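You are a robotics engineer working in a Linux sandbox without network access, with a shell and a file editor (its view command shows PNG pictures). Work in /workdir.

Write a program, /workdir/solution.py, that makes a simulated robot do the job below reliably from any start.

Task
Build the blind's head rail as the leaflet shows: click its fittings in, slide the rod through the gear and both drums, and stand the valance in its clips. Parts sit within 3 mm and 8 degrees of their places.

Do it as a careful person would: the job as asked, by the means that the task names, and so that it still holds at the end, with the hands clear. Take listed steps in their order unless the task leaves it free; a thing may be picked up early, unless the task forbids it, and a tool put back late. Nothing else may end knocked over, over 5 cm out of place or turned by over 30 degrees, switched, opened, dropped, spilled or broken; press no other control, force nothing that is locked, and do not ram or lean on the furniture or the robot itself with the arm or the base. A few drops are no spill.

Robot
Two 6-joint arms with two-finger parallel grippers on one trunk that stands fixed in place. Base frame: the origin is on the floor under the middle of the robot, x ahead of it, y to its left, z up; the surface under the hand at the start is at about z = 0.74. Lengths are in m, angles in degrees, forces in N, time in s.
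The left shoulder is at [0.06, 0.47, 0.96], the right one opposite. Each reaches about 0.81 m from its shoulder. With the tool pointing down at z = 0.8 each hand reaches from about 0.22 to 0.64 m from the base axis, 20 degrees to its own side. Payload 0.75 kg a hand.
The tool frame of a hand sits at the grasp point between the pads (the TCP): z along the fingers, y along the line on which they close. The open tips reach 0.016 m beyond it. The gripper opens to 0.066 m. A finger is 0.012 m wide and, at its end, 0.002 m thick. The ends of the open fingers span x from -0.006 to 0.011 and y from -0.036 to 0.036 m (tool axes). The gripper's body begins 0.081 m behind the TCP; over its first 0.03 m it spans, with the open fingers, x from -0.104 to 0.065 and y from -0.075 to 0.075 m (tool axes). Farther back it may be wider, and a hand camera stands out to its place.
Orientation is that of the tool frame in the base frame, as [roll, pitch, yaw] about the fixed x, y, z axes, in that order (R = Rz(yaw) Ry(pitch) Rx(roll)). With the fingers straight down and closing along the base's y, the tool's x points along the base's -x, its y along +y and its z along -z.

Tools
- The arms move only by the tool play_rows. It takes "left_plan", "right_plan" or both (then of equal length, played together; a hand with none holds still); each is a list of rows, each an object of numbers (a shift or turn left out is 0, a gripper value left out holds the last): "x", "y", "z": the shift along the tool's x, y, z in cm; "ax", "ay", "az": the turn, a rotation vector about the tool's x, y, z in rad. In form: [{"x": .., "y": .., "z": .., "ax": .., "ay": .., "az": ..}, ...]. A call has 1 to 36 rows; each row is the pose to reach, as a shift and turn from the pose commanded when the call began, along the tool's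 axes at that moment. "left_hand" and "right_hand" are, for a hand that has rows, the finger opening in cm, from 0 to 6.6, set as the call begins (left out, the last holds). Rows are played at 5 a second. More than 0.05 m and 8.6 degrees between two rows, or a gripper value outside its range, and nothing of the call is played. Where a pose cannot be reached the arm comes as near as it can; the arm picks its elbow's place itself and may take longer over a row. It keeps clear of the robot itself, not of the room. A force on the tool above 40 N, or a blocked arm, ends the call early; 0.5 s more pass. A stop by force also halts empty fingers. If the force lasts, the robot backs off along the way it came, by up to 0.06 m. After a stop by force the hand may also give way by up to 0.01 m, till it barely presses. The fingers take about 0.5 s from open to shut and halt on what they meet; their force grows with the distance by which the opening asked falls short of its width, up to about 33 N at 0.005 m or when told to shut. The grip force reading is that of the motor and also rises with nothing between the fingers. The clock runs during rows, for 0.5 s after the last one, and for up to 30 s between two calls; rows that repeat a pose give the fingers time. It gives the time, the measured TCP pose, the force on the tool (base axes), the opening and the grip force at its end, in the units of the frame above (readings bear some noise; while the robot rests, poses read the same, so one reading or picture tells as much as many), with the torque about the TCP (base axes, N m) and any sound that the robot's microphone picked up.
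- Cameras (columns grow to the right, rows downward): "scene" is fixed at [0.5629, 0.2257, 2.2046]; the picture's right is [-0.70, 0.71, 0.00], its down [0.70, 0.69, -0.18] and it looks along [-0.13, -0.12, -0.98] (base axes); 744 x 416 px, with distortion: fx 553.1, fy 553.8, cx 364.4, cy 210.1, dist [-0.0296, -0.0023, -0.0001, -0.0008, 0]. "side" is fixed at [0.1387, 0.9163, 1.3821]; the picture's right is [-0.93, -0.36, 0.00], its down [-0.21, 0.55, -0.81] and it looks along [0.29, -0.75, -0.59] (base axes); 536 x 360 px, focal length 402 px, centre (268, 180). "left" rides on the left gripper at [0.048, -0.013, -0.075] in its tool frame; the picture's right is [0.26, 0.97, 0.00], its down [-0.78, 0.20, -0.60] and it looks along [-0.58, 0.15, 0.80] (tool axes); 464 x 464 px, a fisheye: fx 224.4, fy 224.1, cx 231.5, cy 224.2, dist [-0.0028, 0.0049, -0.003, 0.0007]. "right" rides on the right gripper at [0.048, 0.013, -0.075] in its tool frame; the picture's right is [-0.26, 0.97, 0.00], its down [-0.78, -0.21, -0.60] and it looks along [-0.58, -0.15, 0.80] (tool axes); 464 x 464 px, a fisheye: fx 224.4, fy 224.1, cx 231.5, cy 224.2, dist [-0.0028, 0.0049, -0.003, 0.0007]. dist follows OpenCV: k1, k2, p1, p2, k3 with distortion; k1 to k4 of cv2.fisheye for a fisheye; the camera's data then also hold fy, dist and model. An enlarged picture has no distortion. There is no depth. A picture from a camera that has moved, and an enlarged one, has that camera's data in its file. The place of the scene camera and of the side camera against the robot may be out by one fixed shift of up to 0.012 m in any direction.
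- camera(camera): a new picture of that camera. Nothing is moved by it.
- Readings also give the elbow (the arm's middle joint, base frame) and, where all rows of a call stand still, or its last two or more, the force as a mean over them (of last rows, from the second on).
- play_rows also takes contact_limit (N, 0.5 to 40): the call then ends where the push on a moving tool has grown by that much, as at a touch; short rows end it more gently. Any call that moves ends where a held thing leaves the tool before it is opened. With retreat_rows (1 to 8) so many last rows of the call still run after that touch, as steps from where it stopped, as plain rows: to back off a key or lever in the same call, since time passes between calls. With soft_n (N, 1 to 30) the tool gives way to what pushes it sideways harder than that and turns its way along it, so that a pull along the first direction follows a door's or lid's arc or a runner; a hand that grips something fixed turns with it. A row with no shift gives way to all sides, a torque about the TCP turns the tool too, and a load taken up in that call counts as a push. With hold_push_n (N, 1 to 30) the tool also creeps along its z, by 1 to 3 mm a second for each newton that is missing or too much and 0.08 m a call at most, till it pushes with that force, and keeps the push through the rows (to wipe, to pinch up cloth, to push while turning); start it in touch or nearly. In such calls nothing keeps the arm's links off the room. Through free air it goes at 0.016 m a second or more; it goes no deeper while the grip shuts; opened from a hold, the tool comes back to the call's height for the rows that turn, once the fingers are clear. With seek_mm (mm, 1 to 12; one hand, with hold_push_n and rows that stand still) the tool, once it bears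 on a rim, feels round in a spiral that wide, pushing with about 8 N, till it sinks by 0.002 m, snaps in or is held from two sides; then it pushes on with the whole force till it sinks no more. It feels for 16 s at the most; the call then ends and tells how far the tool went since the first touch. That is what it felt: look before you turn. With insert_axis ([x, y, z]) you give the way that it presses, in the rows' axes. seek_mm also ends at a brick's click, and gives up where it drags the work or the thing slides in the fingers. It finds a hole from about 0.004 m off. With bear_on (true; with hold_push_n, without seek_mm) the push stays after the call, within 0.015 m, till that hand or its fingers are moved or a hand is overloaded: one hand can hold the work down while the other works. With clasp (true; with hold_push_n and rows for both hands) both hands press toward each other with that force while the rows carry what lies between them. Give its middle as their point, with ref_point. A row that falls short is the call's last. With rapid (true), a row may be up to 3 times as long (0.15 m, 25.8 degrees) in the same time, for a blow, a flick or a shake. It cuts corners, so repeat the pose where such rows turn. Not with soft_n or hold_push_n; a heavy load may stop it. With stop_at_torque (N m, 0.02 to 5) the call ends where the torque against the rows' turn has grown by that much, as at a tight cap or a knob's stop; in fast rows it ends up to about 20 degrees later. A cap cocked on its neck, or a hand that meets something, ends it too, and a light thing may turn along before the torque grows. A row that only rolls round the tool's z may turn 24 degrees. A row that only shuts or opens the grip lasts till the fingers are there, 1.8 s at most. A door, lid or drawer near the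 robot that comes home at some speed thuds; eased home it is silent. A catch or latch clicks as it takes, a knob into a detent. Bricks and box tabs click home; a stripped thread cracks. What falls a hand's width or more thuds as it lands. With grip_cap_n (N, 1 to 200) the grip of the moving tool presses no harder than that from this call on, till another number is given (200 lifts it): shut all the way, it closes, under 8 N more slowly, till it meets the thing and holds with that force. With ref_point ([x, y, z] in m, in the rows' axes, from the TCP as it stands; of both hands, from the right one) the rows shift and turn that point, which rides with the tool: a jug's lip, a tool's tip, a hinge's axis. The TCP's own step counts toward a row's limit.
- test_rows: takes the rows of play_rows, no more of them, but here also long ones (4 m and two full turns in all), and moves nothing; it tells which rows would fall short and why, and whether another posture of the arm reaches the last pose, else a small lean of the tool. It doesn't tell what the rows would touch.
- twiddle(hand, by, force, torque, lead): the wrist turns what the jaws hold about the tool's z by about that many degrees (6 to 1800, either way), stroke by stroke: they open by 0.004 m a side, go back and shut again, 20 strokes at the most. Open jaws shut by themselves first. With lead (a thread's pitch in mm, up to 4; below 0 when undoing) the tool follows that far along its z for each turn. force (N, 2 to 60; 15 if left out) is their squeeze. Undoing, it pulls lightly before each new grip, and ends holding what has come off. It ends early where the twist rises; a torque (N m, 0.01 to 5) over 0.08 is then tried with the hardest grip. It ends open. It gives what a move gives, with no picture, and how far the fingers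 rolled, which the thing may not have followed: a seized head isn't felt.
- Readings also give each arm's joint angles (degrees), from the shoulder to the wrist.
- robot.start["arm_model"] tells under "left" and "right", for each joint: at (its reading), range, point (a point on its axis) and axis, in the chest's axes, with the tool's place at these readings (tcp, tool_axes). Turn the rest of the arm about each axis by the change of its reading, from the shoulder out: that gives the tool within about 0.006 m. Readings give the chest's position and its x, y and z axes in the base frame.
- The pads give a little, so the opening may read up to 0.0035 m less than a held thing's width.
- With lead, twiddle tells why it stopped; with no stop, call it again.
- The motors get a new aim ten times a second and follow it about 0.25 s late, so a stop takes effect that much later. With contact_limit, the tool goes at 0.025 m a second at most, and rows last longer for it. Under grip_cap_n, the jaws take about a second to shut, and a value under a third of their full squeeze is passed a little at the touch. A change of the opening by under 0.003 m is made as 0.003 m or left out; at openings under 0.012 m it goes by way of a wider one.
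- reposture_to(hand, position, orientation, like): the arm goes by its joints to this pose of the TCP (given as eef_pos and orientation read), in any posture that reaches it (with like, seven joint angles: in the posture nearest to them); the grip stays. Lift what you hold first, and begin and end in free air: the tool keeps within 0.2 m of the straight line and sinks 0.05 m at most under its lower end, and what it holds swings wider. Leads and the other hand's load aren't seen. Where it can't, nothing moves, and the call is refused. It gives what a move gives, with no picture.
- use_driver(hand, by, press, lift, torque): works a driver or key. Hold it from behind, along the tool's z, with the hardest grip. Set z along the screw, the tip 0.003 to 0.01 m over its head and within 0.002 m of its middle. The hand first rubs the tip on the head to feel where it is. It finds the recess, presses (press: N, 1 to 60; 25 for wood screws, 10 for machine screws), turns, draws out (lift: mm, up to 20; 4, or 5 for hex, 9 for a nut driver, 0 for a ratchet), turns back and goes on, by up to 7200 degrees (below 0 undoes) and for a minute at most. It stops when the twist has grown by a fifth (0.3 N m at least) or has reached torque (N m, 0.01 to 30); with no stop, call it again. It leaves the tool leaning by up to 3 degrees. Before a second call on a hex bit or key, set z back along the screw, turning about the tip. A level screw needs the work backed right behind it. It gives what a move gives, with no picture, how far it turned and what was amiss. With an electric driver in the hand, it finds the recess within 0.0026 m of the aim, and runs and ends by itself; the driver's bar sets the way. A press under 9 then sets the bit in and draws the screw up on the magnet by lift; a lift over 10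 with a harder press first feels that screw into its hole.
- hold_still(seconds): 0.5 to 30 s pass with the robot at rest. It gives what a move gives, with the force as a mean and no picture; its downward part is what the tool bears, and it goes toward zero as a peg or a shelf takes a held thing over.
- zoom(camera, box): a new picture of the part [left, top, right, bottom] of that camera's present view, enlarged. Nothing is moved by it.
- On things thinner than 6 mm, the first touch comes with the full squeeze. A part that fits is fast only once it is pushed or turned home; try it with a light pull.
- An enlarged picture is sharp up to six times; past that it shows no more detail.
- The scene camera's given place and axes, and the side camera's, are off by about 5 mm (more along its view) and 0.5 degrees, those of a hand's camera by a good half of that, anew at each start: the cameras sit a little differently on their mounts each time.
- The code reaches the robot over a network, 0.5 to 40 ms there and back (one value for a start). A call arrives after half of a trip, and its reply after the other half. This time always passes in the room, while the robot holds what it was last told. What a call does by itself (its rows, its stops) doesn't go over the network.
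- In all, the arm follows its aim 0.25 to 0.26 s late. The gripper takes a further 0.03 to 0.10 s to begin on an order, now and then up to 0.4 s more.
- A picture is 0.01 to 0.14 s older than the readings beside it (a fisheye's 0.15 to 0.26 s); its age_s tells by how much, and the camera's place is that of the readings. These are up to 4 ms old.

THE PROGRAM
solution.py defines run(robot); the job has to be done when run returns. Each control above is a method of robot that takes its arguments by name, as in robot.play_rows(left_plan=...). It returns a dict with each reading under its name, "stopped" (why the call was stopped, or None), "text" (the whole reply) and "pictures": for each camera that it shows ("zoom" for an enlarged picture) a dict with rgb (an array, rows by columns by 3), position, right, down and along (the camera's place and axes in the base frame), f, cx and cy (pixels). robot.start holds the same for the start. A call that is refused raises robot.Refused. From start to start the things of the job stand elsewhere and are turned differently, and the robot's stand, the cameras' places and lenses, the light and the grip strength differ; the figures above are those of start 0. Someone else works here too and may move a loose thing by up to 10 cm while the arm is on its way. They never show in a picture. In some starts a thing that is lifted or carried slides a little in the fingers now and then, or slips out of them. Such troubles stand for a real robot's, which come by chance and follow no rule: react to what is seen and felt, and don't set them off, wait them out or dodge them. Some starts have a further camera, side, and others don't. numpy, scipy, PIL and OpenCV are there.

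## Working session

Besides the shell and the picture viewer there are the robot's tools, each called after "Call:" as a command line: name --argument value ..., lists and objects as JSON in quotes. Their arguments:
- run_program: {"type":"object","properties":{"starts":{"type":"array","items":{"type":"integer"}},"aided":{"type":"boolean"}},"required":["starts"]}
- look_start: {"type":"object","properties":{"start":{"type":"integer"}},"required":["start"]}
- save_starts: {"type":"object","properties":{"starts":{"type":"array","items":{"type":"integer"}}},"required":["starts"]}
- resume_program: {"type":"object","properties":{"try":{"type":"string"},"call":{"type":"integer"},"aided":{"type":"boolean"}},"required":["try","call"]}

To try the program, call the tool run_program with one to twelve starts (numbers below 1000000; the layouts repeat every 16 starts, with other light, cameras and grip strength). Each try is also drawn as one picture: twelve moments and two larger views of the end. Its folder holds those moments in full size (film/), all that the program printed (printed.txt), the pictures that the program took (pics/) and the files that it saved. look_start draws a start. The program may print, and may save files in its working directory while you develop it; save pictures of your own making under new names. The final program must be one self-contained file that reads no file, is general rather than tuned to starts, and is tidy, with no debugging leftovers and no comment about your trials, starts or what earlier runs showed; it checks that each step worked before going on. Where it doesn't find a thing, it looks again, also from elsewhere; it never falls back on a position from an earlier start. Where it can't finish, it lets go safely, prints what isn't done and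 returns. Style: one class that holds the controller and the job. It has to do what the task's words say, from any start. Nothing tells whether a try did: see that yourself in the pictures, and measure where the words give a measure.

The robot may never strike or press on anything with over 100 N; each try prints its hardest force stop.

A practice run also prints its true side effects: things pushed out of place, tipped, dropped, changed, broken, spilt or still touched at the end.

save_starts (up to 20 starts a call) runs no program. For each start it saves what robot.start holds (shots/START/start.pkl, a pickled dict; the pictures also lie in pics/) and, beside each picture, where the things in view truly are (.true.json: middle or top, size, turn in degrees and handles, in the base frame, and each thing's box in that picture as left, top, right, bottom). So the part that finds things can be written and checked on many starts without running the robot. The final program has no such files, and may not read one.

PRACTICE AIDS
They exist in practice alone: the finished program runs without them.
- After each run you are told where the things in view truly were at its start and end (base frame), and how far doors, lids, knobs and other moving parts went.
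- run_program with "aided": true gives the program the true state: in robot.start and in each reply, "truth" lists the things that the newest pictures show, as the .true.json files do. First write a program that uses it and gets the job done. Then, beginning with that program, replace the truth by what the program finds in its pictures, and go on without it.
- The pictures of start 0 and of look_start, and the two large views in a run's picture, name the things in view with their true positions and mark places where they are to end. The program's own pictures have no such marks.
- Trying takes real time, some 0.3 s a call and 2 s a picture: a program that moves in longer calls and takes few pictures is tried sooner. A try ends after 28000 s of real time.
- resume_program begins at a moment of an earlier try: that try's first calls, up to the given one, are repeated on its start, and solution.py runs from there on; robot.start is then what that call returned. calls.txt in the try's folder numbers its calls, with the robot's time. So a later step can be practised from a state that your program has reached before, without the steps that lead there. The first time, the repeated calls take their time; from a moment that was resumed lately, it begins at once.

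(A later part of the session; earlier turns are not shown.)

Call:
run_program --starts '[84,85,86,87,88,89,90,91,92,93,94,95]'

```text
start 84: the program ran to its end; ended at 1528 s after 754 calls; force stops 0; side effects: none; picture: runs/033_start84/film.png
truly, at the start (base frame, m): head rail middle [0.52, 0.16, 0.761], turned -90.0 degrees; ladder drum middle [0.445, 0.114, 0.753], turned 165.0 degrees; ladder drum middle [0.354, 0.373, 0.759], turned -63.0 degrees; tilt rod middle [0.589, 0.171, 0.759], turned -89.0 degrees; valance middle [0.632, 0.172, 0.772], turned -89.0 degrees; tilt gear middle [0.358, 0.513, 0.753], turned -139.0 degrees; cord lock middle [0.587, -0.107, 0.756], turned 169.0 degrees; drum cradle middle [0.462, 0.497, 0.757], turned -29.0 degrees; drum cover middle [0.426, -0.022, 0.75], turned -113.0 degrees; end plate middle [0.422, -0.102, 0.745], turned -8.0 degrees; drum cradle middle [0.454, 0.231, 0.757], turned 176.0 degrees; drum cover middle [0.387, -0.175, 0.75], turned 53.0 degrees; end plate middle [0.511, -0.221, 0.745], turned -6.0 degrees; valance clip middle [0.338, 0.319, 0.751], turned -177.0 degrees; valance clip middle [0.292, 0.372, 0.748], turned 26.0 degrees; valance clip middle [0.312, 0.146, 0.748], turned 39.0 degrees
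truly, at the end (base frame, m): head rail middle [0.513, 0.189, 0.761], turned -91.0 degrees; ladder drum middle [0.51, 0.087, 0.764], turned 89.0 degrees; ladder drum middle [0.515, 0.287, 0.764], turned 89.0 degrees; tilt rod middle [0.513, 0.213, 0.763], turned -91.0 degrees; valance middle [0.477, 0.188, 0.772], turned -92.0 degrees; tilt gear middle [0.517, 0.361, 0.76], turned -92.0 degrees; cord lock middle [0.508, 0.021, 0.759], turned 88.0 degrees; drum cradle middle [0.515, 0.289, 0.761], turned -92.0 degrees; drum cover middle [0.515, 0.289, 0.782], turned 89.0 degrees; end plate middle [0.507, -0.024, 0.762], turned 89.0 degrees; drum cradle middle [0.51, 0.089, 0.761], turned -91.0 degrees; drum cover middle [0.51, 0.089, 0.782], turned 89.0 degrees; end plate middle [0.518, 0.401, 0.762], turned 88.0 degrees; valance clip middle [0.477, 0.051, 0.763], turned -91.0 degrees; valance clip middle [0.484, 0.327, 0.763], turned -92.0 degrees; valance clip middle [0.48, 0.189, 0.763], turned -91.0 degrees
While fitting the right end plate: it does not click this way up.

start 85: the program ran to its end; ended at 1308 s after 660 calls; force stops 0; side effects: none; picture: runs/033_start85/film.png
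truly, at the start (base frame, m): head rail middle [0.414, 0.265, 0.761], turned -91.0 degrees; ladder drum middle [0.346, 0.5, 0.753], turned 70.0 degrees; ladder drum middle [0.217, 0.359, 0.753], turned -172.0 degrees; tilt rod middle [0.486, 0.158, 0.759], turned -88.0 degrees; valance middle [0.529, 0.16, 0.772], turned -88.0 degrees; tilt gear middle [0.281, 0.54, 0.753], turned -101.0 degrees; cord lock middle [0.284, -0.239, 0.756], turned -11.0 degrees; drum cradle middle [0.27, 0.658, 0.757], turned -64.0 degrees; drum cover middle [0.211, 0.227, 0.75], turned 73.0 degrees; end plate middle [0.407, -0.254, 0.745], turned 144.0 degrees; drum cradle middle [0.429, 0.593, 0.757], turned -81.0 degrees; drum cover middle [0.31, -0.142, 0.75], turned 33.0 degrees; end plate middle [0.507, -0.182, 0.745], turned 145.0 degrees; valance clip middle [0.288, 0.412, 0.754], turned 140.0 degrees; valance clip middle [0.456, -0.079, 0.748], turned 69.0 degrees; valance clip middle [0.26, -0.023, 0.748], turned 126.0 degrees
truly, at the end (base frame, m): head rail middle [0.414, 0.265, 0.761], turned -91.0 degrees; ladder drum middle [0.415, 0.363, 0.764], turned 89.0 degrees; ladder drum middle [0.412, 0.163, 0.764], turned -91.0 degrees; tilt rod middle [0.414, 0.289, 0.763], turned -91.0 degrees; valance middle [0.379, 0.266, 0.772], turned -91.0 degrees; tilt gear middle [0.417, 0.437, 0.76], turned 89.0 degrees; cord lock middle [0.411, 0.097, 0.759], turned -90.0 degrees; drum cradle middle [0.412, 0.165, 0.761], turned 89.0 degrees; drum cover middle [0.415, 0.365, 0.782], turned 89.0 degrees; end plate middle [0.417, 0.477, 0.762], turned -91.0 degrees; drum cradle middle [0.415, 0.365, 0.761], turned -91.0 degrees; drum cover middle [0.412, 0.165, 0.782], turned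 89.0 degrees; end plate middle [0.411, 0.052, 0.762], turned 89.0 degrees; valance clip middle [0.382, 0.265, 0.763], turned -90.0 degrees; valance clip middle [0.379, 0.127, 0.763], turned -90.0 degrees; valance clip middle [0.384, 0.403, 0.763], turned -91.0 degrees

start 86: the program ran to its end; ended at 1984 s after 958 calls; force stops 0; side effects: none; picture: runs/033_start86/film.png
truly, at the start (base frame, m): head rail middle [0.52, 0.06, 0.761], turned -90.0 degrees; ladder drum middle [0.531, 0.522, 0.753], turned -159.0 degrees; ladder drum middle [0.45, 0.097, 0.753], turned -98.0 degrees; tilt rod middle [0.591, 0.134, 0.759], turned -92.0 degrees; valance middle [0.634, 0.132, 0.772], turned -92.0 degrees; tilt gear middle [0.405, 0.328, 0.753], turned -6.0 degrees; cord lock middle [0.537, -0.255, 0.756], turned 113.0 degrees; drum cradle middle [0.519, 0.594, 0.757], turned 94.0 degrees; drum cover middle [0.437, -0.215, 0.75], turned 115.0 degrees; end plate middle [0.444, -0.105, 0.745], turned 166.0 degrees; drum cradle middle [0.536, 0.361, 0.757], turned 179.0 degrees; drum cover middle [0.453, -0.036, 0.75], turned -92.0 degrees; end plate middle [0.334, -0.108, 0.745], turned -19.0 degrees; valance clip middle [0.687, 0.107, 0.748], turned 14.0 degrees; valance clip middle [0.456, 0.21, 0.748], turned 77.0 degrees; valance clip middle [0.318, 0.187, 0.748], turned -155.0 degrees
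truly, at the end (base frame, m): head rail middle [0.523, 0.027, 0.761], turned -89.0 degrees; ladder drum middle [0.52, 0.125, 0.764], turned 91.0 degrees; ladder drum middle [0.524, -0.075, 0.764], turned 91.0 degrees; tilt rod middle [0.522, 0.051, 0.763], turned -89.0 degrees; valance middle [0.488, 0.024, 0.772], turned -89.0 degrees; tilt gear middle [0.519, 0.199, 0.76], turned 91.0 degrees; cord lock middle [0.526, -0.141, 0.759], turned 91.0 degrees; drum cradle middle [0.52, 0.127, 0.761], turned -89.0 degrees; drum cover middle [0.525, -0.073, 0.782], turned -89.0 degrees; end plate middle [0.527, -0.186, 0.762], turned 91.0 degrees; drum cradle middle [0.525, -0.073, 0.761], turned -89.0 degrees; drum cover middle [0.52, 0.127, 0.782], turned -89.0 degrees; end plate middle [0.518, 0.239, 0.762], turned 91.0 degrees; valance clip middle [0.493, -0.112, 0.763], turned -89.0 degrees; valance clip middle [0.49, 0.026, 0.763], turned -89.0 degrees; valance clip middle [0.487, 0.164, 0.763], turned -89.0 degrees
While fitting the left end plate: it does not click this way up.
A latch was heard to open, and no click tells that it has shut again.

start 87: the program ran to its end; ended at 1427 s after 720 calls; force stops 0; side effects: none; picture: runs/033_start87/film.png
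truly, at the start (base frame, m): head rail middle [0.419, 0.262, 0.761], turned -93.0 degrees; ladder drum middle [0.514, 0.694, 0.753], turned -117.0 degrees; ladder drum middle [0.217, 0.447, 0.753], turned -149.0 degrees; tilt rod middle [0.492, 0.26, 0.759], turned -90.0 degrees; valance middle [0.535, 0.26, 0.772], turned -90.0 degrees; tilt gear middle [0.398, 0.559, 0.753], turned 176.0 degrees; cord lock middle [0.286, 0.123, 0.756], turned 5.0 degrees; drum cradle middle [0.44, 0.662, 0.757], turned -118.0 degrees; drum cover middle [0.614, -0.03, 0.75], turned 56.0 degrees; end plate middle [0.425, -0.077, 0.745], turned -170.0 degrees; drum cradle middle [0.323, 0.593, 0.757], turned 31.0 degrees; drum cover middle [0.337, -0.067, 0.75], turned -100.0 degrees; end plate middle [0.251, -0.099, 0.745], turned 127.0 degrees; valance clip middle [0.258, -0.004, 0.748], turned 124.0 degrees; valance clip middle [0.589, 0.278, 0.748], turned 95.0 degrees; valance clip middle [0.233, 0.138, 0.748], turned -169.0 degrees
truly, at the end (base frame, m): head rail middle [0.423, 0.261, 0.761], turned -93.0 degrees; ladder drum middle [0.428, 0.359, 0.764], turned -93.0 degrees; ladder drum middle [0.417, 0.16, 0.764], turned -93.0 degrees; tilt rod middle [0.424, 0.285, 0.763], turned -93.0 degrees; valance middle [0.388, 0.264, 0.772], turned -93.0 degrees; tilt gear middle [0.433, 0.433, 0.76], turned 86.0 degrees; cord lock middle [0.413, 0.093, 0.759], turned -93.0 degrees; drum cradle middle [0.429, 0.361, 0.761], turned -93.0 degrees; drum cover middle [0.417, 0.161, 0.782], turned -93.0 degrees; end plate middle [0.411, 0.049, 0.762], turned -93.0 degrees; drum cradle middle [0.417, 0.161, 0.761], turned 87.0 degrees; drum cover middle [0.429, 0.361, 0.782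], turned 87.0 degrees; end plate middle [0.435, 0.473, 0.762], turned 87.0 degrees; valance clip middle [0.399, 0.401, 0.763], turned -95.0 degrees; valance clip middle [0.383, 0.125, 0.763], turned -93.0 degrees; valance clip middle [0.391, 0.263, 0.763], turned -93.0 degrees
While fitting the right end plate: it does not click this way up.

start 88: the program ran to its end; ended at 1482 s after 696 calls; force stops 0; side effects: none; picture: runs/033_start88/film.png
truly, at the start (base frame, m): head rail middle [0.463, 0.103, 0.761], turned -90.0 degrees; ladder drum middle [0.443, 0.382, 0.753], turned -131.0 degrees; ladder drum middle [0.412, 0.485, 0.753], turned 130.0 degrees; tilt rod middle [0.567, 0.121, 0.759], turned -80.0 degrees; valance middle [0.61, 0.129, 0.772], turned -80.0 degrees; tilt gear middle [0.312, 0.611, 0.753], turned -89.0 degrees; cord lock middle [0.49, -0.298, 0.756], turned 83.0 degrees; drum cradle middle [0.525, 0.405, 0.757], turned 169.0 degrees; drum cover middle [0.634, -0.209, 0.75], turned 102.0 degrees; end plate middle [0.392, -0.07, 0.745], turned 6.0 degrees; drum cradle middle [0.331, 0.463, 0.757], turned 17.0 degrees; drum cover middle [0.431, -0.203, 0.75], turned 72.0 degrees; end plate middle [0.276, -0.299, 0.745], turned 165.0 degrees; valance clip middle [0.26, 0.19, 0.748], turned -176.0 degrees; valance clip middle [0.384, 0.188, 0.754], turned 18.0 degrees; valance clip middle [0.269, 0.285, 0.748], turned 123.0 degrees
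truly, at the end (base frame, m): head rail middle [0.466, 0.072, 0.761], turned -90.0 degrees; ladder drum middle [0.466, 0.171, 0.764], turned 90.0 degrees; ladder drum middle [0.467, -0.029, 0.764], turned -90.0 degrees; tilt rod middle [0.466, 0.096, 0.763], turned -90.0 degrees; valance middle [0.431, 0.072, 0.772], turned -90.0 degrees; tilt gear middle [0.465, 0.244, 0.76], turned -90.0 degrees; cord lock middle [0.467, -0.096, 0.759], turned 90.0 degrees; drum cradle middle [0.466, 0.172, 0.761], turned 90.0 degrees; drum cover middle [0.467, -0.028, 0.782], turned 90.0 degrees; end plate middle [0.465, 0.285, 0.762], turned 90.0 degrees; drum cradle middle [0.467, -0.028, 0.761], turned 90.0 degrees; drum cover middle [0.466, 0.172, 0.782], turned -90.0 degrees; end plate middle [0.467, -0.14, 0.762], turned -90.0 degrees; valance clip middle [0.435, -0.066, 0.763], turned -90.0 degrees; valance clip middle [0.434, 0.072, 0.763], turned -90.0 degrees; valance clip middle [0.433, 0.21, 0.763], turned -90.0 degrees
While fitting the right end plate: it does not click this way up.

start 89: the program ran to its end; ended at 1445 s after 700 calls; force stops 0; side effects: none; picture: runs/033_start89/film.png
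truly, at the start (base frame, m): head rail middle [0.42, 0.11, 0.761], turned -90.0 degrees; ladder drum middle [0.217, 0.189, 0.753], turned -3.0 degrees; ladder drum middle [0.347, 0.081, 0.753], turned 128.0 degrees; tilt rod middle [0.497, 0.158, 0.759], turned -89.0 degrees; valance middle [0.54, 0.158, 0.772], turned -89.0 degrees; tilt gear middle [0.276, 0.386, 0.753], turned 0.0 degrees; cord lock middle [0.302, -0.23, 0.756], turned -47.0 degrees; drum cradle middle [0.389, 0.41, 0.757], turned 128.0 degrees; drum cover middle [0.31, -0.02, 0.75], turned 84.0 degrees; end plate middle [0.456, -0.314, 0.745], turned 157.0 degrees; drum cradle middle [0.572, 0.424, 0.757], turned -93.0 degrees; drum cover middle [0.438, -0.202, 0.75], turned -175.0 degrees; end plate middle [0.499, -0.135, 0.745], turned 8.0 degrees; valance clip middle [0.316, 0.28, 0.752], turned -15.0 degrees; valance clip middle [0.217, -0.025, 0.748], turned 172.0 degrees; valance clip middle [0.332, -0.113, 0.748], turned -150.0 degrees
truly, at the end (base frame, m): head rail middle [0.422, 0.109, 0.761], turned -90.0 degrees; ladder drum middle [0.422, 0.008, 0.764], turned 90.0 degrees; ladder drum middle [0.422, 0.208, 0.764], turned -90.0 degrees; tilt rod middle [0.422, 0.133, 0.763], turned -90.0 degrees; valance middle [0.387, 0.108, 0.772], turned -90.0 degrees; tilt gear middle [0.423, 0.281, 0.76], turned 90.0 degrees; cord lock middle [0.422, -0.059, 0.759], turned 89.0 degrees; drum cradle middle [0.422, 0.009, 0.761], turned -90.0 degrees; drum cover middle [0.422, 0.209, 0.782], turned -90.0 degrees; end plate middle [0.423, 0.322, 0.762], turned -90.0 degrees; drum cradle middle [0.422, 0.209, 0.761], turned 90.0 degrees; drum cover middle [0.422, 0.009, 0.782], turned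 -91.0 degrees; end plate middle [0.422, -0.103, 0.762], turned 90.0 degrees; valance clip middle [0.39, -0.029, 0.763], turned -90.0 degrees; valance clip middle [0.39, 0.109, 0.763], turned -89.0 degrees; valance clip middle [0.39, 0.247, 0.763], turned -90.0 degrees
While fitting the right end plate: it does not click this way up.

start 90: the program ran to its end; ended at 2279 s after 1125 calls; force stops 0; side effects: none; picture: runs/033_start90/film.png
truly, at the start (base frame, m): head rail middle [0.532, 0.064, 0.761], turned -91.0 degrees; ladder drum middle [0.338, 0.43, 0.753], turned -56.0 degrees; ladder drum middle [0.462, 0.119, 0.753], turned 122.0 degrees; tilt rod middle [0.592, 0.11, 0.759], turned -90.0 degrees; valance middle [0.635, 0.11, 0.772], turned -90.0 degrees; tilt gear middle [0.507, 0.631, 0.753], turned 46.0 degrees; cord lock middle [0.425, -0.017, 0.756], turned -142.0 degrees; drum cradle middle [0.408, 0.377, 0.757], turned -22.0 degrees; drum cover middle [0.427, -0.179, 0.75], turned 18.0 degrees; end plate middle [0.339, -0.235, 0.745], turned -136.0 degrees; drum cradle middle [0.508, 0.415, 0.757], turned 117.0 degrees; drum cover middle [0.648, -0.185, 0.75], turned 170.0 degrees; end plate middle [0.344, -0.112, 0.745], turned 37.0 degrees; valance clip middle [0.687, 0.195, 0.748], turned -71.0 degrees; valance clip middle [0.324, 0.221, 0.748], turned 131.0 degrees; valance clip middle [0.317, 0.177, 0.748], turned -125.0 degrees
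truly, at the end (base frame, m): head rail middle [0.531, 0.028, 0.761], turned -91.0 degrees; ladder drum middle [0.529, -0.073, 0.764], turned 89.0 degrees; ladder drum middle [0.532, 0.127, 0.764], turned 89.0 degrees; tilt rod middle [0.531, 0.052, 0.763], turned -91.0 degrees; valance middle [0.495, 0.03, 0.772], turned -91.0 degrees; tilt gear middle [0.533, 0.2, 0.76], turned 90.0 degrees; cord lock middle [0.529, -0.14, 0.759], turned 89.0 degrees; drum cradle middle [0.532, 0.128, 0.761], turned 89.0 degrees; drum cover middle [0.532, 0.128, 0.782], turned 89.0 degrees; end plate middle [0.528, -0.184, 0.761], turned 90.0 degrees; drum cradle middle [0.53, -0.072, 0.761], turned 89.0 degrees; drum cover middle [0.53, -0.072, 0.782], turned -90.0 degrees; end plate middle [0.533, 0.241, 0.762], turned 89.0 degrees; valance clip middle [0.497, -0.11, 0.763], turned -91.0 degrees; valance clip middle [0.5, 0.166, 0.763], turned -91.0 degrees; valance clip middle [0.498, 0.028, 0.763], turned -90.0 degrees
While fitting the left end plate: it does not click this way up.
While fitting the left end plate: it does not click this way up.
A latch was heard to open, and no click tells that it has shut again.

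start 91: the program ran to its end; ended at 1678 s after 786 calls; force stops 0; side effects: none; picture: runs/033_start91/film.png
truly, at the start (base frame, m): head rail middle [0.52, 0.06, 0.761], turned -90.0 degrees; ladder drum middle [0.44, 0.339, 0.753], turned 110.0 degrees; ladder drum middle [0.446, 0.086, 0.753], turned 101.0 degrees; tilt rod middle [0.593, 0.115, 0.759], turned -90.0 degrees; valance middle [0.636, 0.115, 0.772], turned -90.0 degrees; tilt gear middle [0.496, 0.436, 0.753], turned -78.0 degrees; cord lock middle [0.464, -0.285, 0.756], turned 4.0 degrees; drum cradle middle [0.376, 0.33, 0.757], turned 99.0 degrees; drum cover middle [0.321, -0.085, 0.75], turned 2.0 degrees; end plate middle [0.304, 0.097, 0.745], turned 103.0 degrees; drum cradle middle [0.405, 0.557, 0.757], turned -79.0 degrees; drum cover middle [0.416, -0.109, 0.75], turned 84.0 degrees; end plate middle [0.389, -0.261, 0.745], turned -139.0 degrees; valance clip middle [0.389, -0.162, 0.748], turned -96.0 degrees; valance clip middle [0.451, 0.255, 0.748], turned 149.0 degrees; valance clip middle [0.309, 0.03, 0.748], turned -144.0 degrees
truly, at the end (base frame, m): head rail middle [0.516, 0.035, 0.761], turned -90.0 degrees; ladder drum middle [0.516, 0.133, 0.764], turned 90.0 degrees; ladder drum middle [0.516, -0.066, 0.764], turned 90.0 degrees; tilt rod middle [0.516, 0.059, 0.763], turned -90.0 degrees; valance middle [0.481, 0.035, 0.772], turned -90.0 degrees; tilt gear middle [0.516, 0.207, 0.76], turned -90.0 degrees; cord lock middle [0.516, -0.133, 0.759], turned -90.0 degrees; drum cradle middle [0.516, -0.065, 0.761], turned 90.0 degrees; drum cover middle [0.516, 0.135, 0.782], turned 90.0 degrees; end plate middle [0.516, -0.178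, 0.762], turned -90.0 degrees; drum cradle middle [0.516, 0.135, 0.761], turned 90.0 degrees; drum cover middle [0.516, -0.065, 0.782], turned 89.0 degrees; end plate middle [0.516, 0.247, 0.762], turned -90.0 degrees; valance clip middle [0.484, 0.173, 0.763], turned -90.0 degrees; valance clip middle [0.484, -0.103, 0.763], turned -91.0 degrees; valance clip middle [0.484, 0.035, 0.763], turned -89.0 degrees
While fitting the right drum cradle: the drum cover is not where it was.
While fitting the left end plate: it does not click this way up.

start 92: the program ran to its end; ended at 1946 s after 1018 calls; force stops 0; side effects: none; picture: runs/033_start92/film.png
truly, at the start (base frame, m): head rail middle [0.47, 0.16, 0.761], turned -90.0 degrees; ladder drum middle [0.265, 0.219, 0.753], turned 76.0 degrees; ladder drum middle [0.343, 0.387, 0.757], turned 104.0 degrees; tilt rod middle [0.554, 0.206, 0.759], turned -80.0 degrees; valance middle [0.597, 0.214, 0.772], turned -80.0 degrees; tilt gear middle [0.374, 0.496, 0.753], turned 97.0 degrees; cord lock middle [0.303, 0.018, 0.756], turned -82.0 degrees; drum cradle middle [0.442, 0.577, 0.757], turned 76.0 degrees; drum cover middle [0.38, -0.04, 0.75], turned 94.0 degrees; end plate middle [0.554, -0.086, 0.745], turned -126.0 degrees; drum cradle middle [0.458, 0.491, 0.757], turned 120.0 degrees; drum cover middle [0.521, -0.165, 0.75], turned -74.0 degrees; end plate middle [0.39, -0.142, 0.745], turned -131.0 degrees; valance clip middle [0.469, 0.423, 0.748], turned -113.0 degrees; valance clip middle [0.379, 0.075, 0.748], turned -107.0 degrees; valance clip middle [0.302, -0.152, 0.748], turned -74.0 degrees
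truly, at the end (base frame, m): head rail middle [0.459, 0.154, 0.761], turned -88.0 degrees; ladder drum middle [0.455, 0.252, 0.764], turned 92.0 degrees; ladder drum middle [0.463, 0.052, 0.764], turned 92.0 degrees; tilt rod middle [0.458, 0.178, 0.763], turned -88.0 degrees; valance middle [0.424, 0.153, 0.772], turned -88.0 degrees; tilt gear middle [0.453, 0.326, 0.76], turned 92.0 degrees; cord lock middle [0.466, -0.014, 0.759], turned -88.0 degrees; drum cradle middle [0.463, 0.054, 0.761], turned -88.0 degrees; drum cover middle [0.455, 0.254, 0.782], turned 93.0 degrees; end plate middle [0.468, -0.059, 0.762], turned -88.0 degrees; drum cradle middle [0.455, 0.254, 0.761], turned 92.0 degrees; drum cover middle [0.463, 0.054, 0.782], turned -88.0 degrees; end plate middle [0.451, 0.366, 0.762], turned 92.0 degrees; valance clip middle [0.422, 0.29, 0.763], turned -89.0 degrees; valance clip middle [0.433, 0.015, 0.763], turned -88.0 degrees; valance clip middle [0.427, 0.152, 0.763], turned -88.0 degrees
While fitting the left ladder drum: the ladder drum is not where it was.
While fitting the right drum cover: the fingers missed the drum cover.
While fitting the left end plate: the end plate does not go in.
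While fitting the left end plate: it does not click this way up.
While fitting the left end plate: the end plate does not go in.
While fitting the left end plate: it does not click this way up.
While fitting the right end plate: the end plate does not go in.

start 93: the program ran to its end; ended at 1843 s after 864 calls; force stops 0; side effects: none; picture: runs/033_start93/film.png
truly, at the start (base frame, m): head rail middle [0.481, 0.202, 0.761], turned -90.0 degrees; ladder drum middle [0.48, 0.46, 0.753], turned 168.0 degrees; ladder drum middle [0.358, -0.089, 0.753], turned -74.0 degrees; tilt rod middle [0.549, 0.157, 0.759], turned -91.0 degrees; valance middle [0.592, 0.156, 0.772], turned -91.0 degrees; tilt gear middle [0.373, 0.591, 0.753], turned -147.0 degrees; cord lock middle [0.468, -0.114, 0.756], turned 127.0 degrees; drum cradle middle [0.368, 0.45, 0.757], turned -37.0 degrees; drum cover middle [0.412, -0.218, 0.75], turned -33.0 degrees; end plate middle [0.294, -0.161, 0.745], turned 156.0 degrees; drum cradle middle [0.554, 0.439, 0.757], turned -94.0 degrees; drum cover middle [0.258, 0.321, 0.75], turned -9.0 degrees; end plate middle [0.266, -0.01, 0.745], turned -99.0 degrees; valance clip middle [0.416, 0.32, 0.748], turned -155.0 degrees; valance clip middle [0.374, 0.152, 0.752], turned -4.0 degrees; valance clip middle [0.338, 0.013, 0.748], turned -51.0 degrees
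truly, at the end (base frame, m): head rail middle [0.478, 0.203, 0.761], turned -89.0 degrees; ladder drum middle [0.476, 0.302, 0.764], turned 92.0 degrees; tilt rod middle [0.478, 0.227, 0.763], turned -89.0 degrees; valance middle [0.443, 0.204, 0.772], turned -89.0 degrees; tilt gear middle [0.474, 0.375, 0.76], turned 91.0 degrees; cord lock middle [0.481, 0.035, 0.759], turned -88.0 degrees; drum cradle middle [0.48, 0.103, 0.761], turned 91.0 degrees; drum cover middle [0.48, 0.103, 0.782], turned -87.0 degrees; end plate middle [0.482, -0.009, 0.762], turned 91.0 degrees; drum cradle middle [0.476, 0.303, 0.761], turned -88.0 degrees; drum cover middle [0.476, 0.303, 0.782], turned 92.0 degrees; end plate middle [0.474, 0.416, 0.762], turned -89.0 degrees; valance clip middle [0.443, 0.341, 0.763], turned -88.0 degrees; valance clip middle [0.448, 0.065, 0.763], turned -88.0 degrees; valance clip middle [0.446, 0.203, 0.763], turned -89.0 degrees
While fitting the right drum cover: the fingers missed the drum cover.
While fitting the left end plate: it does not click this way up.
While fitting the left end plate: it does not click this way up.
A latch was heard to open, and no click tells that it has shut again.

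start 94: the program ran to its end; ended at 1576 s after 735 calls; force stops 0; side effects: none; picture: runs/033_start94/film.png
truly, at the start (base frame, m): head rail middle [0.42, 0.11, 0.761], turned -90.0 degrees; ladder drum middle [0.516, 0.386, 0.753], turned 114.0 degrees; ladder drum middle [0.214, 0.399, 0.753], turned -115.0 degrees; tilt rod middle [0.501, 0.128, 0.759], turned -96.0 degrees; valance middle [0.544, 0.123, 0.772], turned -96.0 degrees; tilt gear middle [0.297, 0.513, 0.753], turned 85.0 degrees; cord lock middle [0.584, -0.171, 0.756], turned -78.0 degrees; drum cradle middle [0.285, 0.425, 0.757], turned -67.0 degrees; drum cover middle [0.436, -0.269, 0.75], turned -78.0 degrees; end plate middle [0.505, -0.324, 0.745], turned -153.0 degrees; drum cradle middle [0.391, 0.378, 0.757], turned 19.0 degrees; drum cover middle [0.293, -0.307, 0.75], turned -166.0 degrees; end plate middle [0.283, -0.199, 0.745], turned -172.0 degrees; valance clip middle [0.214, 0.3, 0.748], turned -133.0 degrees; valance clip middle [0.359, 0.089, 0.748], turned -64.0 degrees; valance clip middle [0.31, -0.136, 0.748], turned 65.0 degrees
truly, at the end (base frame, m): head rail middle [0.422, 0.11, 0.761], turned -90.0 degrees; ladder drum middle [0.421, 0.209, 0.764], turned -90.0 degrees; ladder drum middle [0.422, 0.009, 0.764], turned 90.0 degrees; tilt rod middle [0.421, 0.134, 0.763], turned -90.0 degrees; valance middle [0.387, 0.11, 0.772], turned -90.0 degrees; tilt gear middle [0.421, 0.282, 0.76], turned 90.0 degrees; cord lock middle [0.423, -0.058, 0.759], turned -89.0 degrees; drum cradle middle [0.422, 0.01, 0.761], turned 90.0 degrees; drum cover middle [0.421, 0.21, 0.782], turned -89.0 degrees; end plate middle [0.423,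 -0.102, 0.762], turned 91.0 degrees; drum cradle middle [0.421, 0.21, 0.761], turned 90.0 degrees; drum cover middle [0.422, 0.01, 0.782], turned -90.0 degrees; end plate middle [0.421, 0.323, 0.762], turned 90.0 degrees; valance clip middle [0.39, -0.028, 0.763], turned -91.0 degrees; valance clip middle [0.389, 0.11, 0.763], turned -90.0 degrees; valance clip middle [0.389, 0.248, 0.763], turned -89.0 degrees
While fitting the left drum cover: the fingers missed the drum cover.
While fitting the left end plate: the right arm was stopped: out of reach.
A latch was heard to open, and no click tells that it has shut again.

start 95: the program ran to its end; ended at 1748 s after 855 calls; force stops 0; side effects: none; picture: runs/033_start95/film.png
truly, at the start (base frame, m): head rail middle [0.425, 0.131, 0.761], turned -90.0 degrees; ladder drum middle [0.278, 0.01, 0.753], turned -136.0 degrees; ladder drum middle [0.205, 0.35, 0.753], turned -94.0 degrees; tilt rod middle [0.505, 0.243, 0.759], turned -84.0 degrees; valance middle [0.548, 0.248, 0.772], turned -84.0 degrees; tilt gear middle [0.262, 0.453, 0.753], turned 147.0 degrees; cord lock middle [0.33, -0.036, 0.756], turned -103.0 degrees; drum cradle middle [0.241, 0.583, 0.757], turned 118.0 degrees; drum cover middle [0.245, -0.118, 0.75], turned 102.0 degrees; end plate middle [0.34, -0.125, 0.745], turned 166.0 degrees; drum cradle middle [0.372, 0.676, 0.757], turned 81.0 degrees; drum cover middle [0.563, -0.266, 0.75], turned 53.0 degrees; end plate middle [0.321, -0.207, 0.745], turned -78.0 degrees; valance clip middle [0.443, 0.522, 0.748], turned 127.0 degrees; valance clip middle [0.354, 0.349, 0.748], turned -103.0 degrees; valance clip middle [0.356, 0.231, 0.748], turned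 10.0 degrees
truly, at the end (base frame, m): head rail middle [0.433, 0.13, 0.761], turned -91.0 degrees; ladder drum middle [0.436, 0.229, 0.764], turned 88.0 degrees; ladder drum middle [0.431, 0.029, 0.764], turned 89.0 degrees; tilt rod middle [0.434, 0.154, 0.763], turned -91.0 degrees; valance middle [0.398, 0.13, 0.772], turned -91.0 degrees; tilt gear middle [0.437, 0.302, 0.76], turned 89.0 degrees; cord lock middle [0.43, -0.038, 0.759], turned -93.0 degrees; drum cradle middle [0.431, 0.03, 0.761], turned -91.0 degrees; drum cover middle [0.436, 0.23, 0.782], turned -92.0 degrees; end plate middle [0.429, -0.082, 0.762], turned 89.0 degrees; drum cradle middle [0.436, 0.23, 0.761], turned 88.0 degrees; drum cover middle [0.431, 0.03, 0.782], turned 89.0 degrees; end plate middle [0.438, 0.343, 0.762], turned -92.0 degrees; valance clip middle [0.401, 0.131, 0.763], turned -91.0 degrees; valance clip middle [0.398, -0.007, 0.763], turned -91.0 degrees; valance clip middle [0.404, 0.269, 0.763], turned -92.0 degrees
While fitting the left end plate: the end plate does not go in.
While fitting the left end plate: it does not click this way up.
While fitting the left end plate: it does not click this way up.
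```

```bash
cd /workdir; mkdir -p bak/src_ctx11 && cp src/*.py bak/src_ctx11/; ls runs/033_start93; for r in 84 85 86 87 88 89 90 91 92 93 94 95; do f=runs/033_start$r/log.txt; echo -n "$r snaps $(grep SOUND $f | grep -o snap | wc -l) pops $(grep SOUND $f | grep -o pop | wc -l) surveys $(grep -c SURVEY $f) "; grep -B1 "CHECKPOINT s14" $f | head -1; done; grep -A200 "FAKE POP" runs/033_start86/log.txt | grep -E "PRESS|press|bear|SOUND|STOP" | cut -c1-120
```

```text
calls.log
calls.txt
ck_prep.pkl
ck_s0.pkl
ck_s1.pkl
ck_s10.pkl
ck_s11.pkl
ck_s12.pkl
ck_s13.pkl
ck_s14.pkl
ck_s2.pkl
ck_s3.pkl
ck_s4.pkl
ck_s5.pkl
ck_s6.pkl
ck_s7.pkl
ck_s8.pkl
ck_s9.pkl
film
film.png
log.txt
ov
pics
printed.txt
raw
solution.py
84 snaps 11 pops 0 surveys 3 1520.8 c753   offset [ 1.5 -0.2 -0.1] [ 0.1 -0.  -0. ]
85 snaps 11 pops 0 surveys 2 1300.9 c659   offset [-0.9  0.2  0. ] [ 1.4 -0.  -0. ]
86 snaps 11 pops 0 surveys 5 1833.2 c890   offset [ 1.8 -0.3  0.2] [-0.6 -0.  -0. ]
87 snaps 11 pops 0 surveys 3 1420.0 c719   offset [-1.7 -0.5  0.1] [0. 0. 0.]
88 snaps 11 pops 0 surveys 2 1473.3 c694   offset [-0.6 -0.5 -0. ] [ 0. -0. -0.]
89 snaps 11 pops 0 surveys 3 1436.1 c698   offset [ 0.7 -0.6 -0.1] [-0.5  0.   0.1]
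90 snaps 12 pops 1 surveys 5 2140.1 c1057   offset [-0.6 -0.6 -0.2] [-0.4 -0.1  0.1]
91 snaps 11 pops 0 surveys 4 1668.4 c784   offset [-0.2 -0.5 -0.1] [ 0.3 -0.1 -0.1]
92 snaps 11 pops 0 surveys 7 1938.2 c1017   offset [-0.6 -0.4 -0.1] [-0. -0.  0.]
93 snaps 11 pops 0 surveys 3 1688.7 c796   offset [-2.   0.1  0.2] [1.6 0.  0. ]
94 snaps 11 pops 0 surveys 2 1432.4 c668   offset [-0.2 -0.3 -0. ] [-0.2 -0.1 -0. ]
95 snaps 11 pops 0 surveys 5 1739.9 c854   offset [ 0.7 -0.3 -0.1] [ 0.  -0.   0.1]
1833.2 c890 PRESS left [-99.8   0.   50.4] 28
1841.3 c895   bear 28 [ 0.2 -0.1 -0.6 -0.  -0.1  0. ]
1841.3 c895   pressed at [-98.6   2.   51.6] z [ 0.8  1.5 -9.9]
1841.3 c895 PRESS left [-172.2    0.    36.6] 28
1857.9 c904   bear 28 [-0.2  0.3 -0.4  0.  -0.  -0. ]
1857.9 c904   pressed at [-173.1   -0.8   36.1] z [ -0.   0. -10.]
1857.9 c904 PRESS left [-139.   -27.2   43.6] 28
1876.0 c911   bear 28 [ 0.9  1.  -1.7  0.2 -0.4 -0. ]
1876.0 c911   pressed at [-139.5  -25.    45.9] z [ 5.  -2.8 -8.2]
1876.0 c911 PRESS left [-213.     0.    39.7] 28
1896.5 c921   bear 28 [-0.   0.3 -0.3 -0.1 -0.2 -0. ]
1896.5 c921   pressed at [-212.9    0.7   39.3] z [ -0.    0.1 -10. ]
1896.5 c921 PRESS left [-99.8   0.   37.6] 28
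1896.5 c921   press failed the left hand finds no room at the rail
1896.5 c921 PRESS left [  0.  -27.2  43.6] 28
1896.5 c921   press failed the left hand finds no room at the rail
1907.8 c924 PRESS right [99.8  0.  50.4] 28
1926.4 c933   bear 28 [ 0.2  0.2 -0.4  0.2 -0.3  0.1]
1926.4 c933   pressed at [99.8 -0.3 54.2] z [-1.6  2.7 -9.5]
1926.4 c933 PRESS right [99.8  0.  37.6] 28
1926.4 c933   press failed the right hand finds no room at the rail
1926.4 c933 PRESS right [139.  -27.2  43.6] 28
1939.3 c939   bear 28 [ 0.5 -0.6 -1.3 -0.2 -0.4 -0. ]
1939.3 c939   pressed at [140.1 -26.3  46.5] z [-3.9 -2.2 -8.9]
1939.3 c939 PRESS right [168.2   0.   34.7] 28
1955.3 c948   bear 28 [-0.5 -0.5 -2.1  0.  -0.1  0.1]
1955.3 c948   pressed at [168.7  -0.9  31.5] z [-0.1  1.5 -9.9]
1955.3 c948 PRESS right [213.    0.   39.7] 28
1973.5 c955   bear 28 [ 0.1 -0.1 -0.5  0.1 -0.3  0. ]
1973.5 c955   pressed at [212.4   0.5  41.6] z [-1.6  0.1 -9.9]
```

View /workdir/runs/033_start93/film.png

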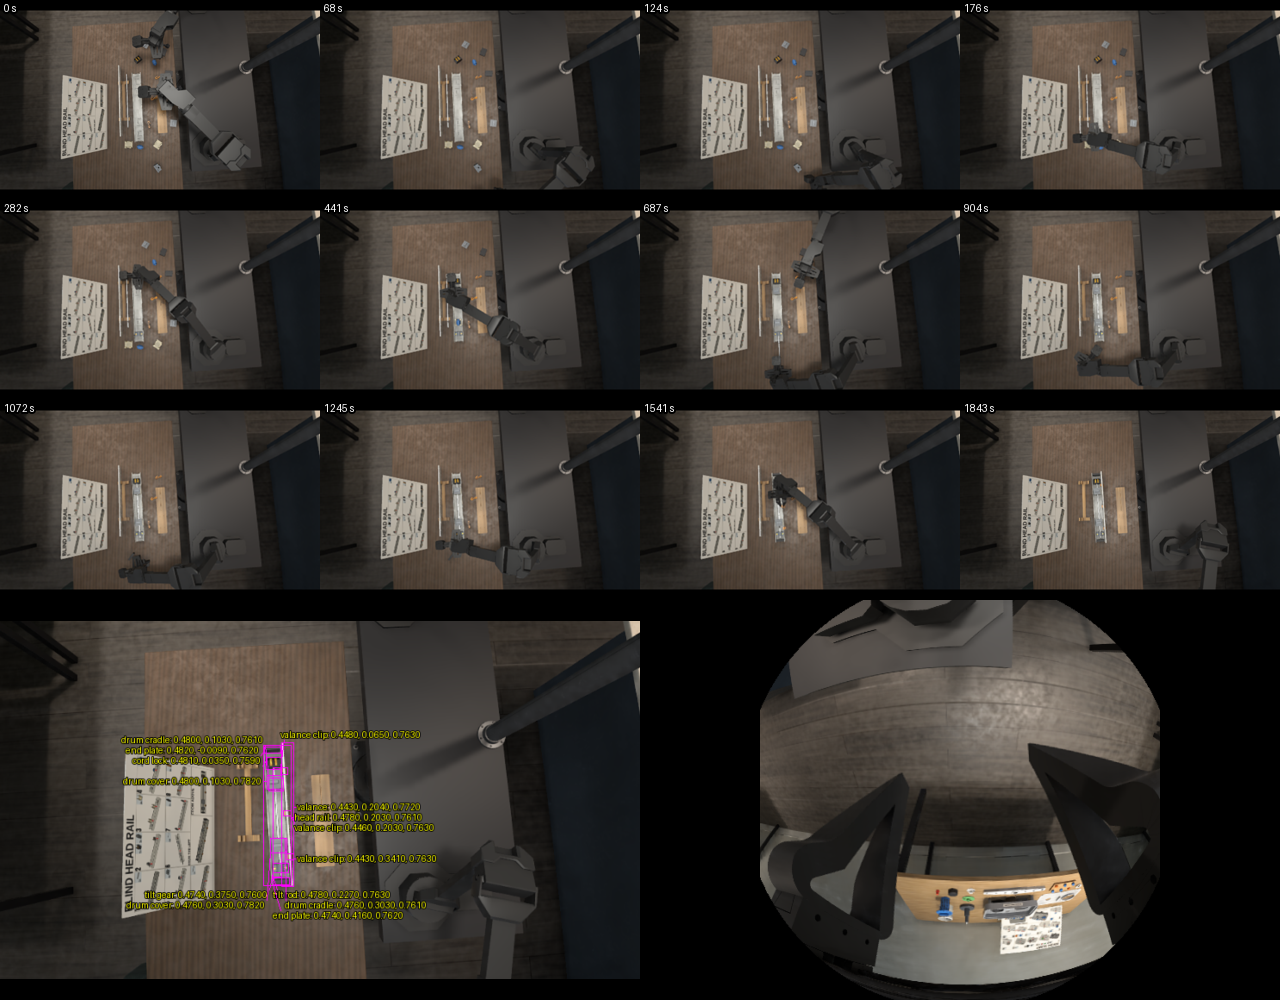

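```bash
cd /workdir && grep -B3 -E "CHECKPOINT s(5|7|8) " runs/033_start93/log.txt | cut -c1-150; for r in 92 93 94; do echo == $r; grep -B7 -A9 -m1 "missed the drum cover" runs/033_start$r/log.txt | cut -c1-150; done;  echo == 76; grep -B7 -A9 -m1 "missed the drum cover" runs/030_start76/log.txt | cut -c1-150
```

```text
 450.1 c221   look50 rail81[ 0.5  0.  -0.1] drum52[0.7 0.1 0.2] crad63 rest65 lock57
 450.1 c221   seated True [99.7  0.2 24.1] [   0.1   -0.  -179.1]
 450.1 c221   offset [-0.1  0.2  0.3] [   0.1   -0.  -179.1]
 450.1 c221 CHECKPOINT s5 rail [477.3 201.3 740.1]
--
 640.9 c304   fingers 25.0 -> 25.0
 642.8 c306   look66 rail83[-0.4  0.  -0.2] cove70[-0.5  0.  -0. ] rest71 rod90 lock63
 642.8 c306   seated True [99.8 -0.1 30.9] [   3.3   -2.6 -178.8]
 642.8 c306 CHECKPOINT s7 rail [479.2 200.9 740.1]
--
 775.2 c378   glide left [-212.7    0.3   75. ] -> [-212.8   -1.5   72.9]
 778.1 c380   look80 rail70[ 0.5 -0.5  0. ] rest67[1.8 0.5 0.2] cove56 gear47 vala89 clip66
 778.1 c380   rail moved [-1.3 -0.8  0.   0.   0.   0.2]
 778.1 c380 CHECKPOINT s8 rail [476.  200.2 740.1]
== 92
 528.8 c273   seated True [-100.    -0.1   30. ] [-1.2  0.1  0.3]
 528.8 c273 CHECKPOINT s6 rail [463.1 152.3 740.2]
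 528.8 c273 PICK cove right w29 o45 tw0 legs1 cost2.3 [ 521.3 -166.2  749.9] z [-1.4  4.8 -8.7]
 544.7 c276   look63 cove77[-0.9  1.2 -0.5] rail51[-2.6  1.2 -0.1] plat76 plat64
 548.6 c278   sink 1 [ 1.  -0.5 12.5] -> [-1.3 -0.3 -1.3 -0.2  0.3 -0. ] 0.67
 551.2 c280   fingers 0.0 -> 36.0
 552.5 c281   fingers 45.4 -> 46.0
 552.5 c281 TROUBLE the fingers missed the drum cover
 556.6 c283 INSPECT cove [ 521.5 -166.5  740. ]
 562.9 c285   look64 rail60[1.3 0.3 1.2] lock58[1.2 0.3 0.9] crad45
 562.9 c287   NOTE cove [ 521.5 -166.5  749.9] -> [ 522.3 -164.6  749.9] up [ 0. -0.  1.] f0.85 c0.81 m7.4
 562.9 c288   look65 cove88[-0.1  0.  -0.3] rail61[-0.1 -0.1 -0.1] plat58 plat79
 562.9 c288   -> True
 562.9 c288 PICK cove right w29 o45 tw0 legs1 cost2.4 [ 522.4 -164.5  749.9] z [-1.5  4.8 -8.7]
 568.8 c290   look66 cove71[-1.2  0.1 -0.3] rail65[-2.3 -0.1 -0.5] boar61 plat79
 572.6 c292   sink 1 [ 0.2  0.3 10.7] -> [ 0.2 -0.   3.  -0.2 -0.2  0.2] 0.6
 575.3 c294   fingers 0.0 -> 28.8
== 93
 526.8 c256   sink 1 [ 0.5 -0.2  9.5] -> [ 0.8  1.   1.4  0.4 -0.1 -0.1] 0.72
 528.1 c257   fingers 25.0 -> 25.0
 530.8 c258 PICK cove left w10 o26 tw0 legs1 cost0.7 [390.  -30.  749.9] z [ 0.  -1.3 -9.9]
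 551.4 c263   look59 cove80[1.2 2.  0.1] rail52[-0.1 -0.  -0. ] plat60 boar62
 558.8 c268   sink 4 [-0.1 -0.6 15.7] -> [ 0.9 -0.9  2.3 -0.2 -0.2 -0.1] 0.55
 561.5 c270   fingers 0.0 -> 0.0
 562.8 c271   fingers 25.8 -> 26.1
 562.8 c271 TROUBLE the fingers missed the drum cover
 566.6 c273 INSPECT cove [391.2 -28.  740. ]
 587.6 c278   look60 rail58[-0.4  0.2 -0.1] vala77[-0.4  0.  -0.2] rest56
 587.6 c280   NOTE cove [391.1 -28.  749.9] -> [403.4 -83.2 749.9] up [ 0. -0.  1.] f0.84 c0.78 m7.4
 587.6 c281   look61 cove83[-0.2 -0.1  0.1] rail65[0.  0.2 0.2] rod62 rest59
 587.6 c281   -> True
 587.6 c281 PICK cove left w10 o26 tw0 legs1 cost2.1 [403.2 -83.5 749.9] z [-0.5 -5.  -8.7]
 609.1 c286   look62 cove70[-0.1  0.3 -0.4] plat81[-0.  -0.1 -0.3]
 612.9 c288   sink 1 [ 1.2 -0.2 13.4] -> [-0.4 -0.1  1.5 -0.2  0.1 -0.1] 0.65
 615.5 c290   fingers 0.0 -> 9.0
== 94
 454.0 c210   sink 1 [ 0.5 -0.8  9.8] -> [ 0.4  0.   1.3  0.  -0.  -0. ] 0.65
 455.3 c211   fingers 18.9 -> 18.9
 457.8 c212 PICK cove left w10 o26 tw0 legs1 cost0.1 [270.  -10.  749.9] z [ -0.  -0. -10.]
 480.0 c217   look51 cove69[-0.3  1.6 -0. ] boar82[-0.4  0.7  0.3] rail56 clip74
 483.9 c219   sink 1 [-0.  -0.9 11. ] -> [-0.   1.   0.3  0.2 -0.2 -0.1] 0.7
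 485.2 c220   fingers 0.0 -> 0.0
 486.5 c221   fingers 25.8 -> 25.9
 486.5 c221 TROUBLE the fingers missed the drum cover
 490.4 c223 INSPECT cove [270.1  -9.2 740. ]
 512.6 c228   look52 rail49[-0.5  0.4 -0.4] boar67[-0.5  0.5 -0.3] vala64
 512.6 c230   NOTE cove [270.1  -9.2 749.9] -> [342.4 -37.3 749.9] up [ 0. -0.  1.] f0.67 c0.80 m5.9
 512.6 c231   look53 cove75[-0.   0.1  0.1] rail57[0.1 0.1 0.1] boar65 clip68
 512.6 c231   -> True
 512.6 c231 PICK cove left w10 o26 tw0 legs1 cost0.5 [342.2 -37.3 749.9] z [ 0.4 -1.2 -9.9]
 537.6 c236   look54 cove69[-0.2  0.5 -0.8] rail76[ 1.1 -0.  -0.4] crad63 drum56
 541.7 c238   sink 1 [ 0.4  1.  11. ] -> [ 0.1  1.2  0.9  0.2 -0.   0.2] 0.64
 544.3 c240   fingers 0.0 -> 8.9
== 76
 471.5 c231   seated True [-99.9  -0.1  32. ] [   0.3   -0.7 -179.5]
 471.5 c231 CHECKPOINT s6 rail [458.8 152.4 740.2]
 471.5 c231 PICK cove right w29 o45 tw0 legs1 cost2.2 [ 523.3 -163.8  749.9] z [-1.4  4.8 -8.7]
 488.2 c235   look57 cove73[ 1.4  0.9 -0.5] rail50[ 2.1  1.6 -0.1] plat74 plat59
 495.4 c240   sink 4 [-0.4 -0.1 11.7] -> [-1.  -0.6 -1.9 -0.6 -0.2  0.1] 0.88
 498.0 c242   fingers 0.0 -> 42.6
 499.9 c243   fingers 45.4 -> 45.8
 499.9 c243 TROUBLE the fingers missed the drum cover
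 504.0 c245 INSPECT cove [ 523.7 -164.1  740. ]
 510.3 c247   look58 rail59[-0.7  0.7  1.3] lock50[-0.3  0.8  1. ] crad52
 510.3 c249   NOTE cove [ 523.7 -164.2  749.9] -> [ 520.2 -165.2  749.9] up [ 0. -0.  1.] f0.84 c0.81 m7.4
 510.3 c250   look59 cove87[0.6 0.5 0.3] rail65[ 0.1 -0.1  0.1] plat72 lock77
 510.3 c250   -> True
 510.3 c250 PICK cove right w29 o45 tw0 legs1 cost2.3 [ 520.6 -164.6  749.9] z [-1.3  4.8 -8.7]
 515.9 c252   look60 cove69[-0.2 -0.2 -0.3] rail62[-0.4 -0.3 -0.6] boar51 rest56
 519.7 c254   sink 1 [-0.1 -0.1  9.4] -> [ 0.2 -0.   1.1  0.1 -0.2  0. ] 0.76
 521.0 c255   fingers 0.0 -> 28.9
```

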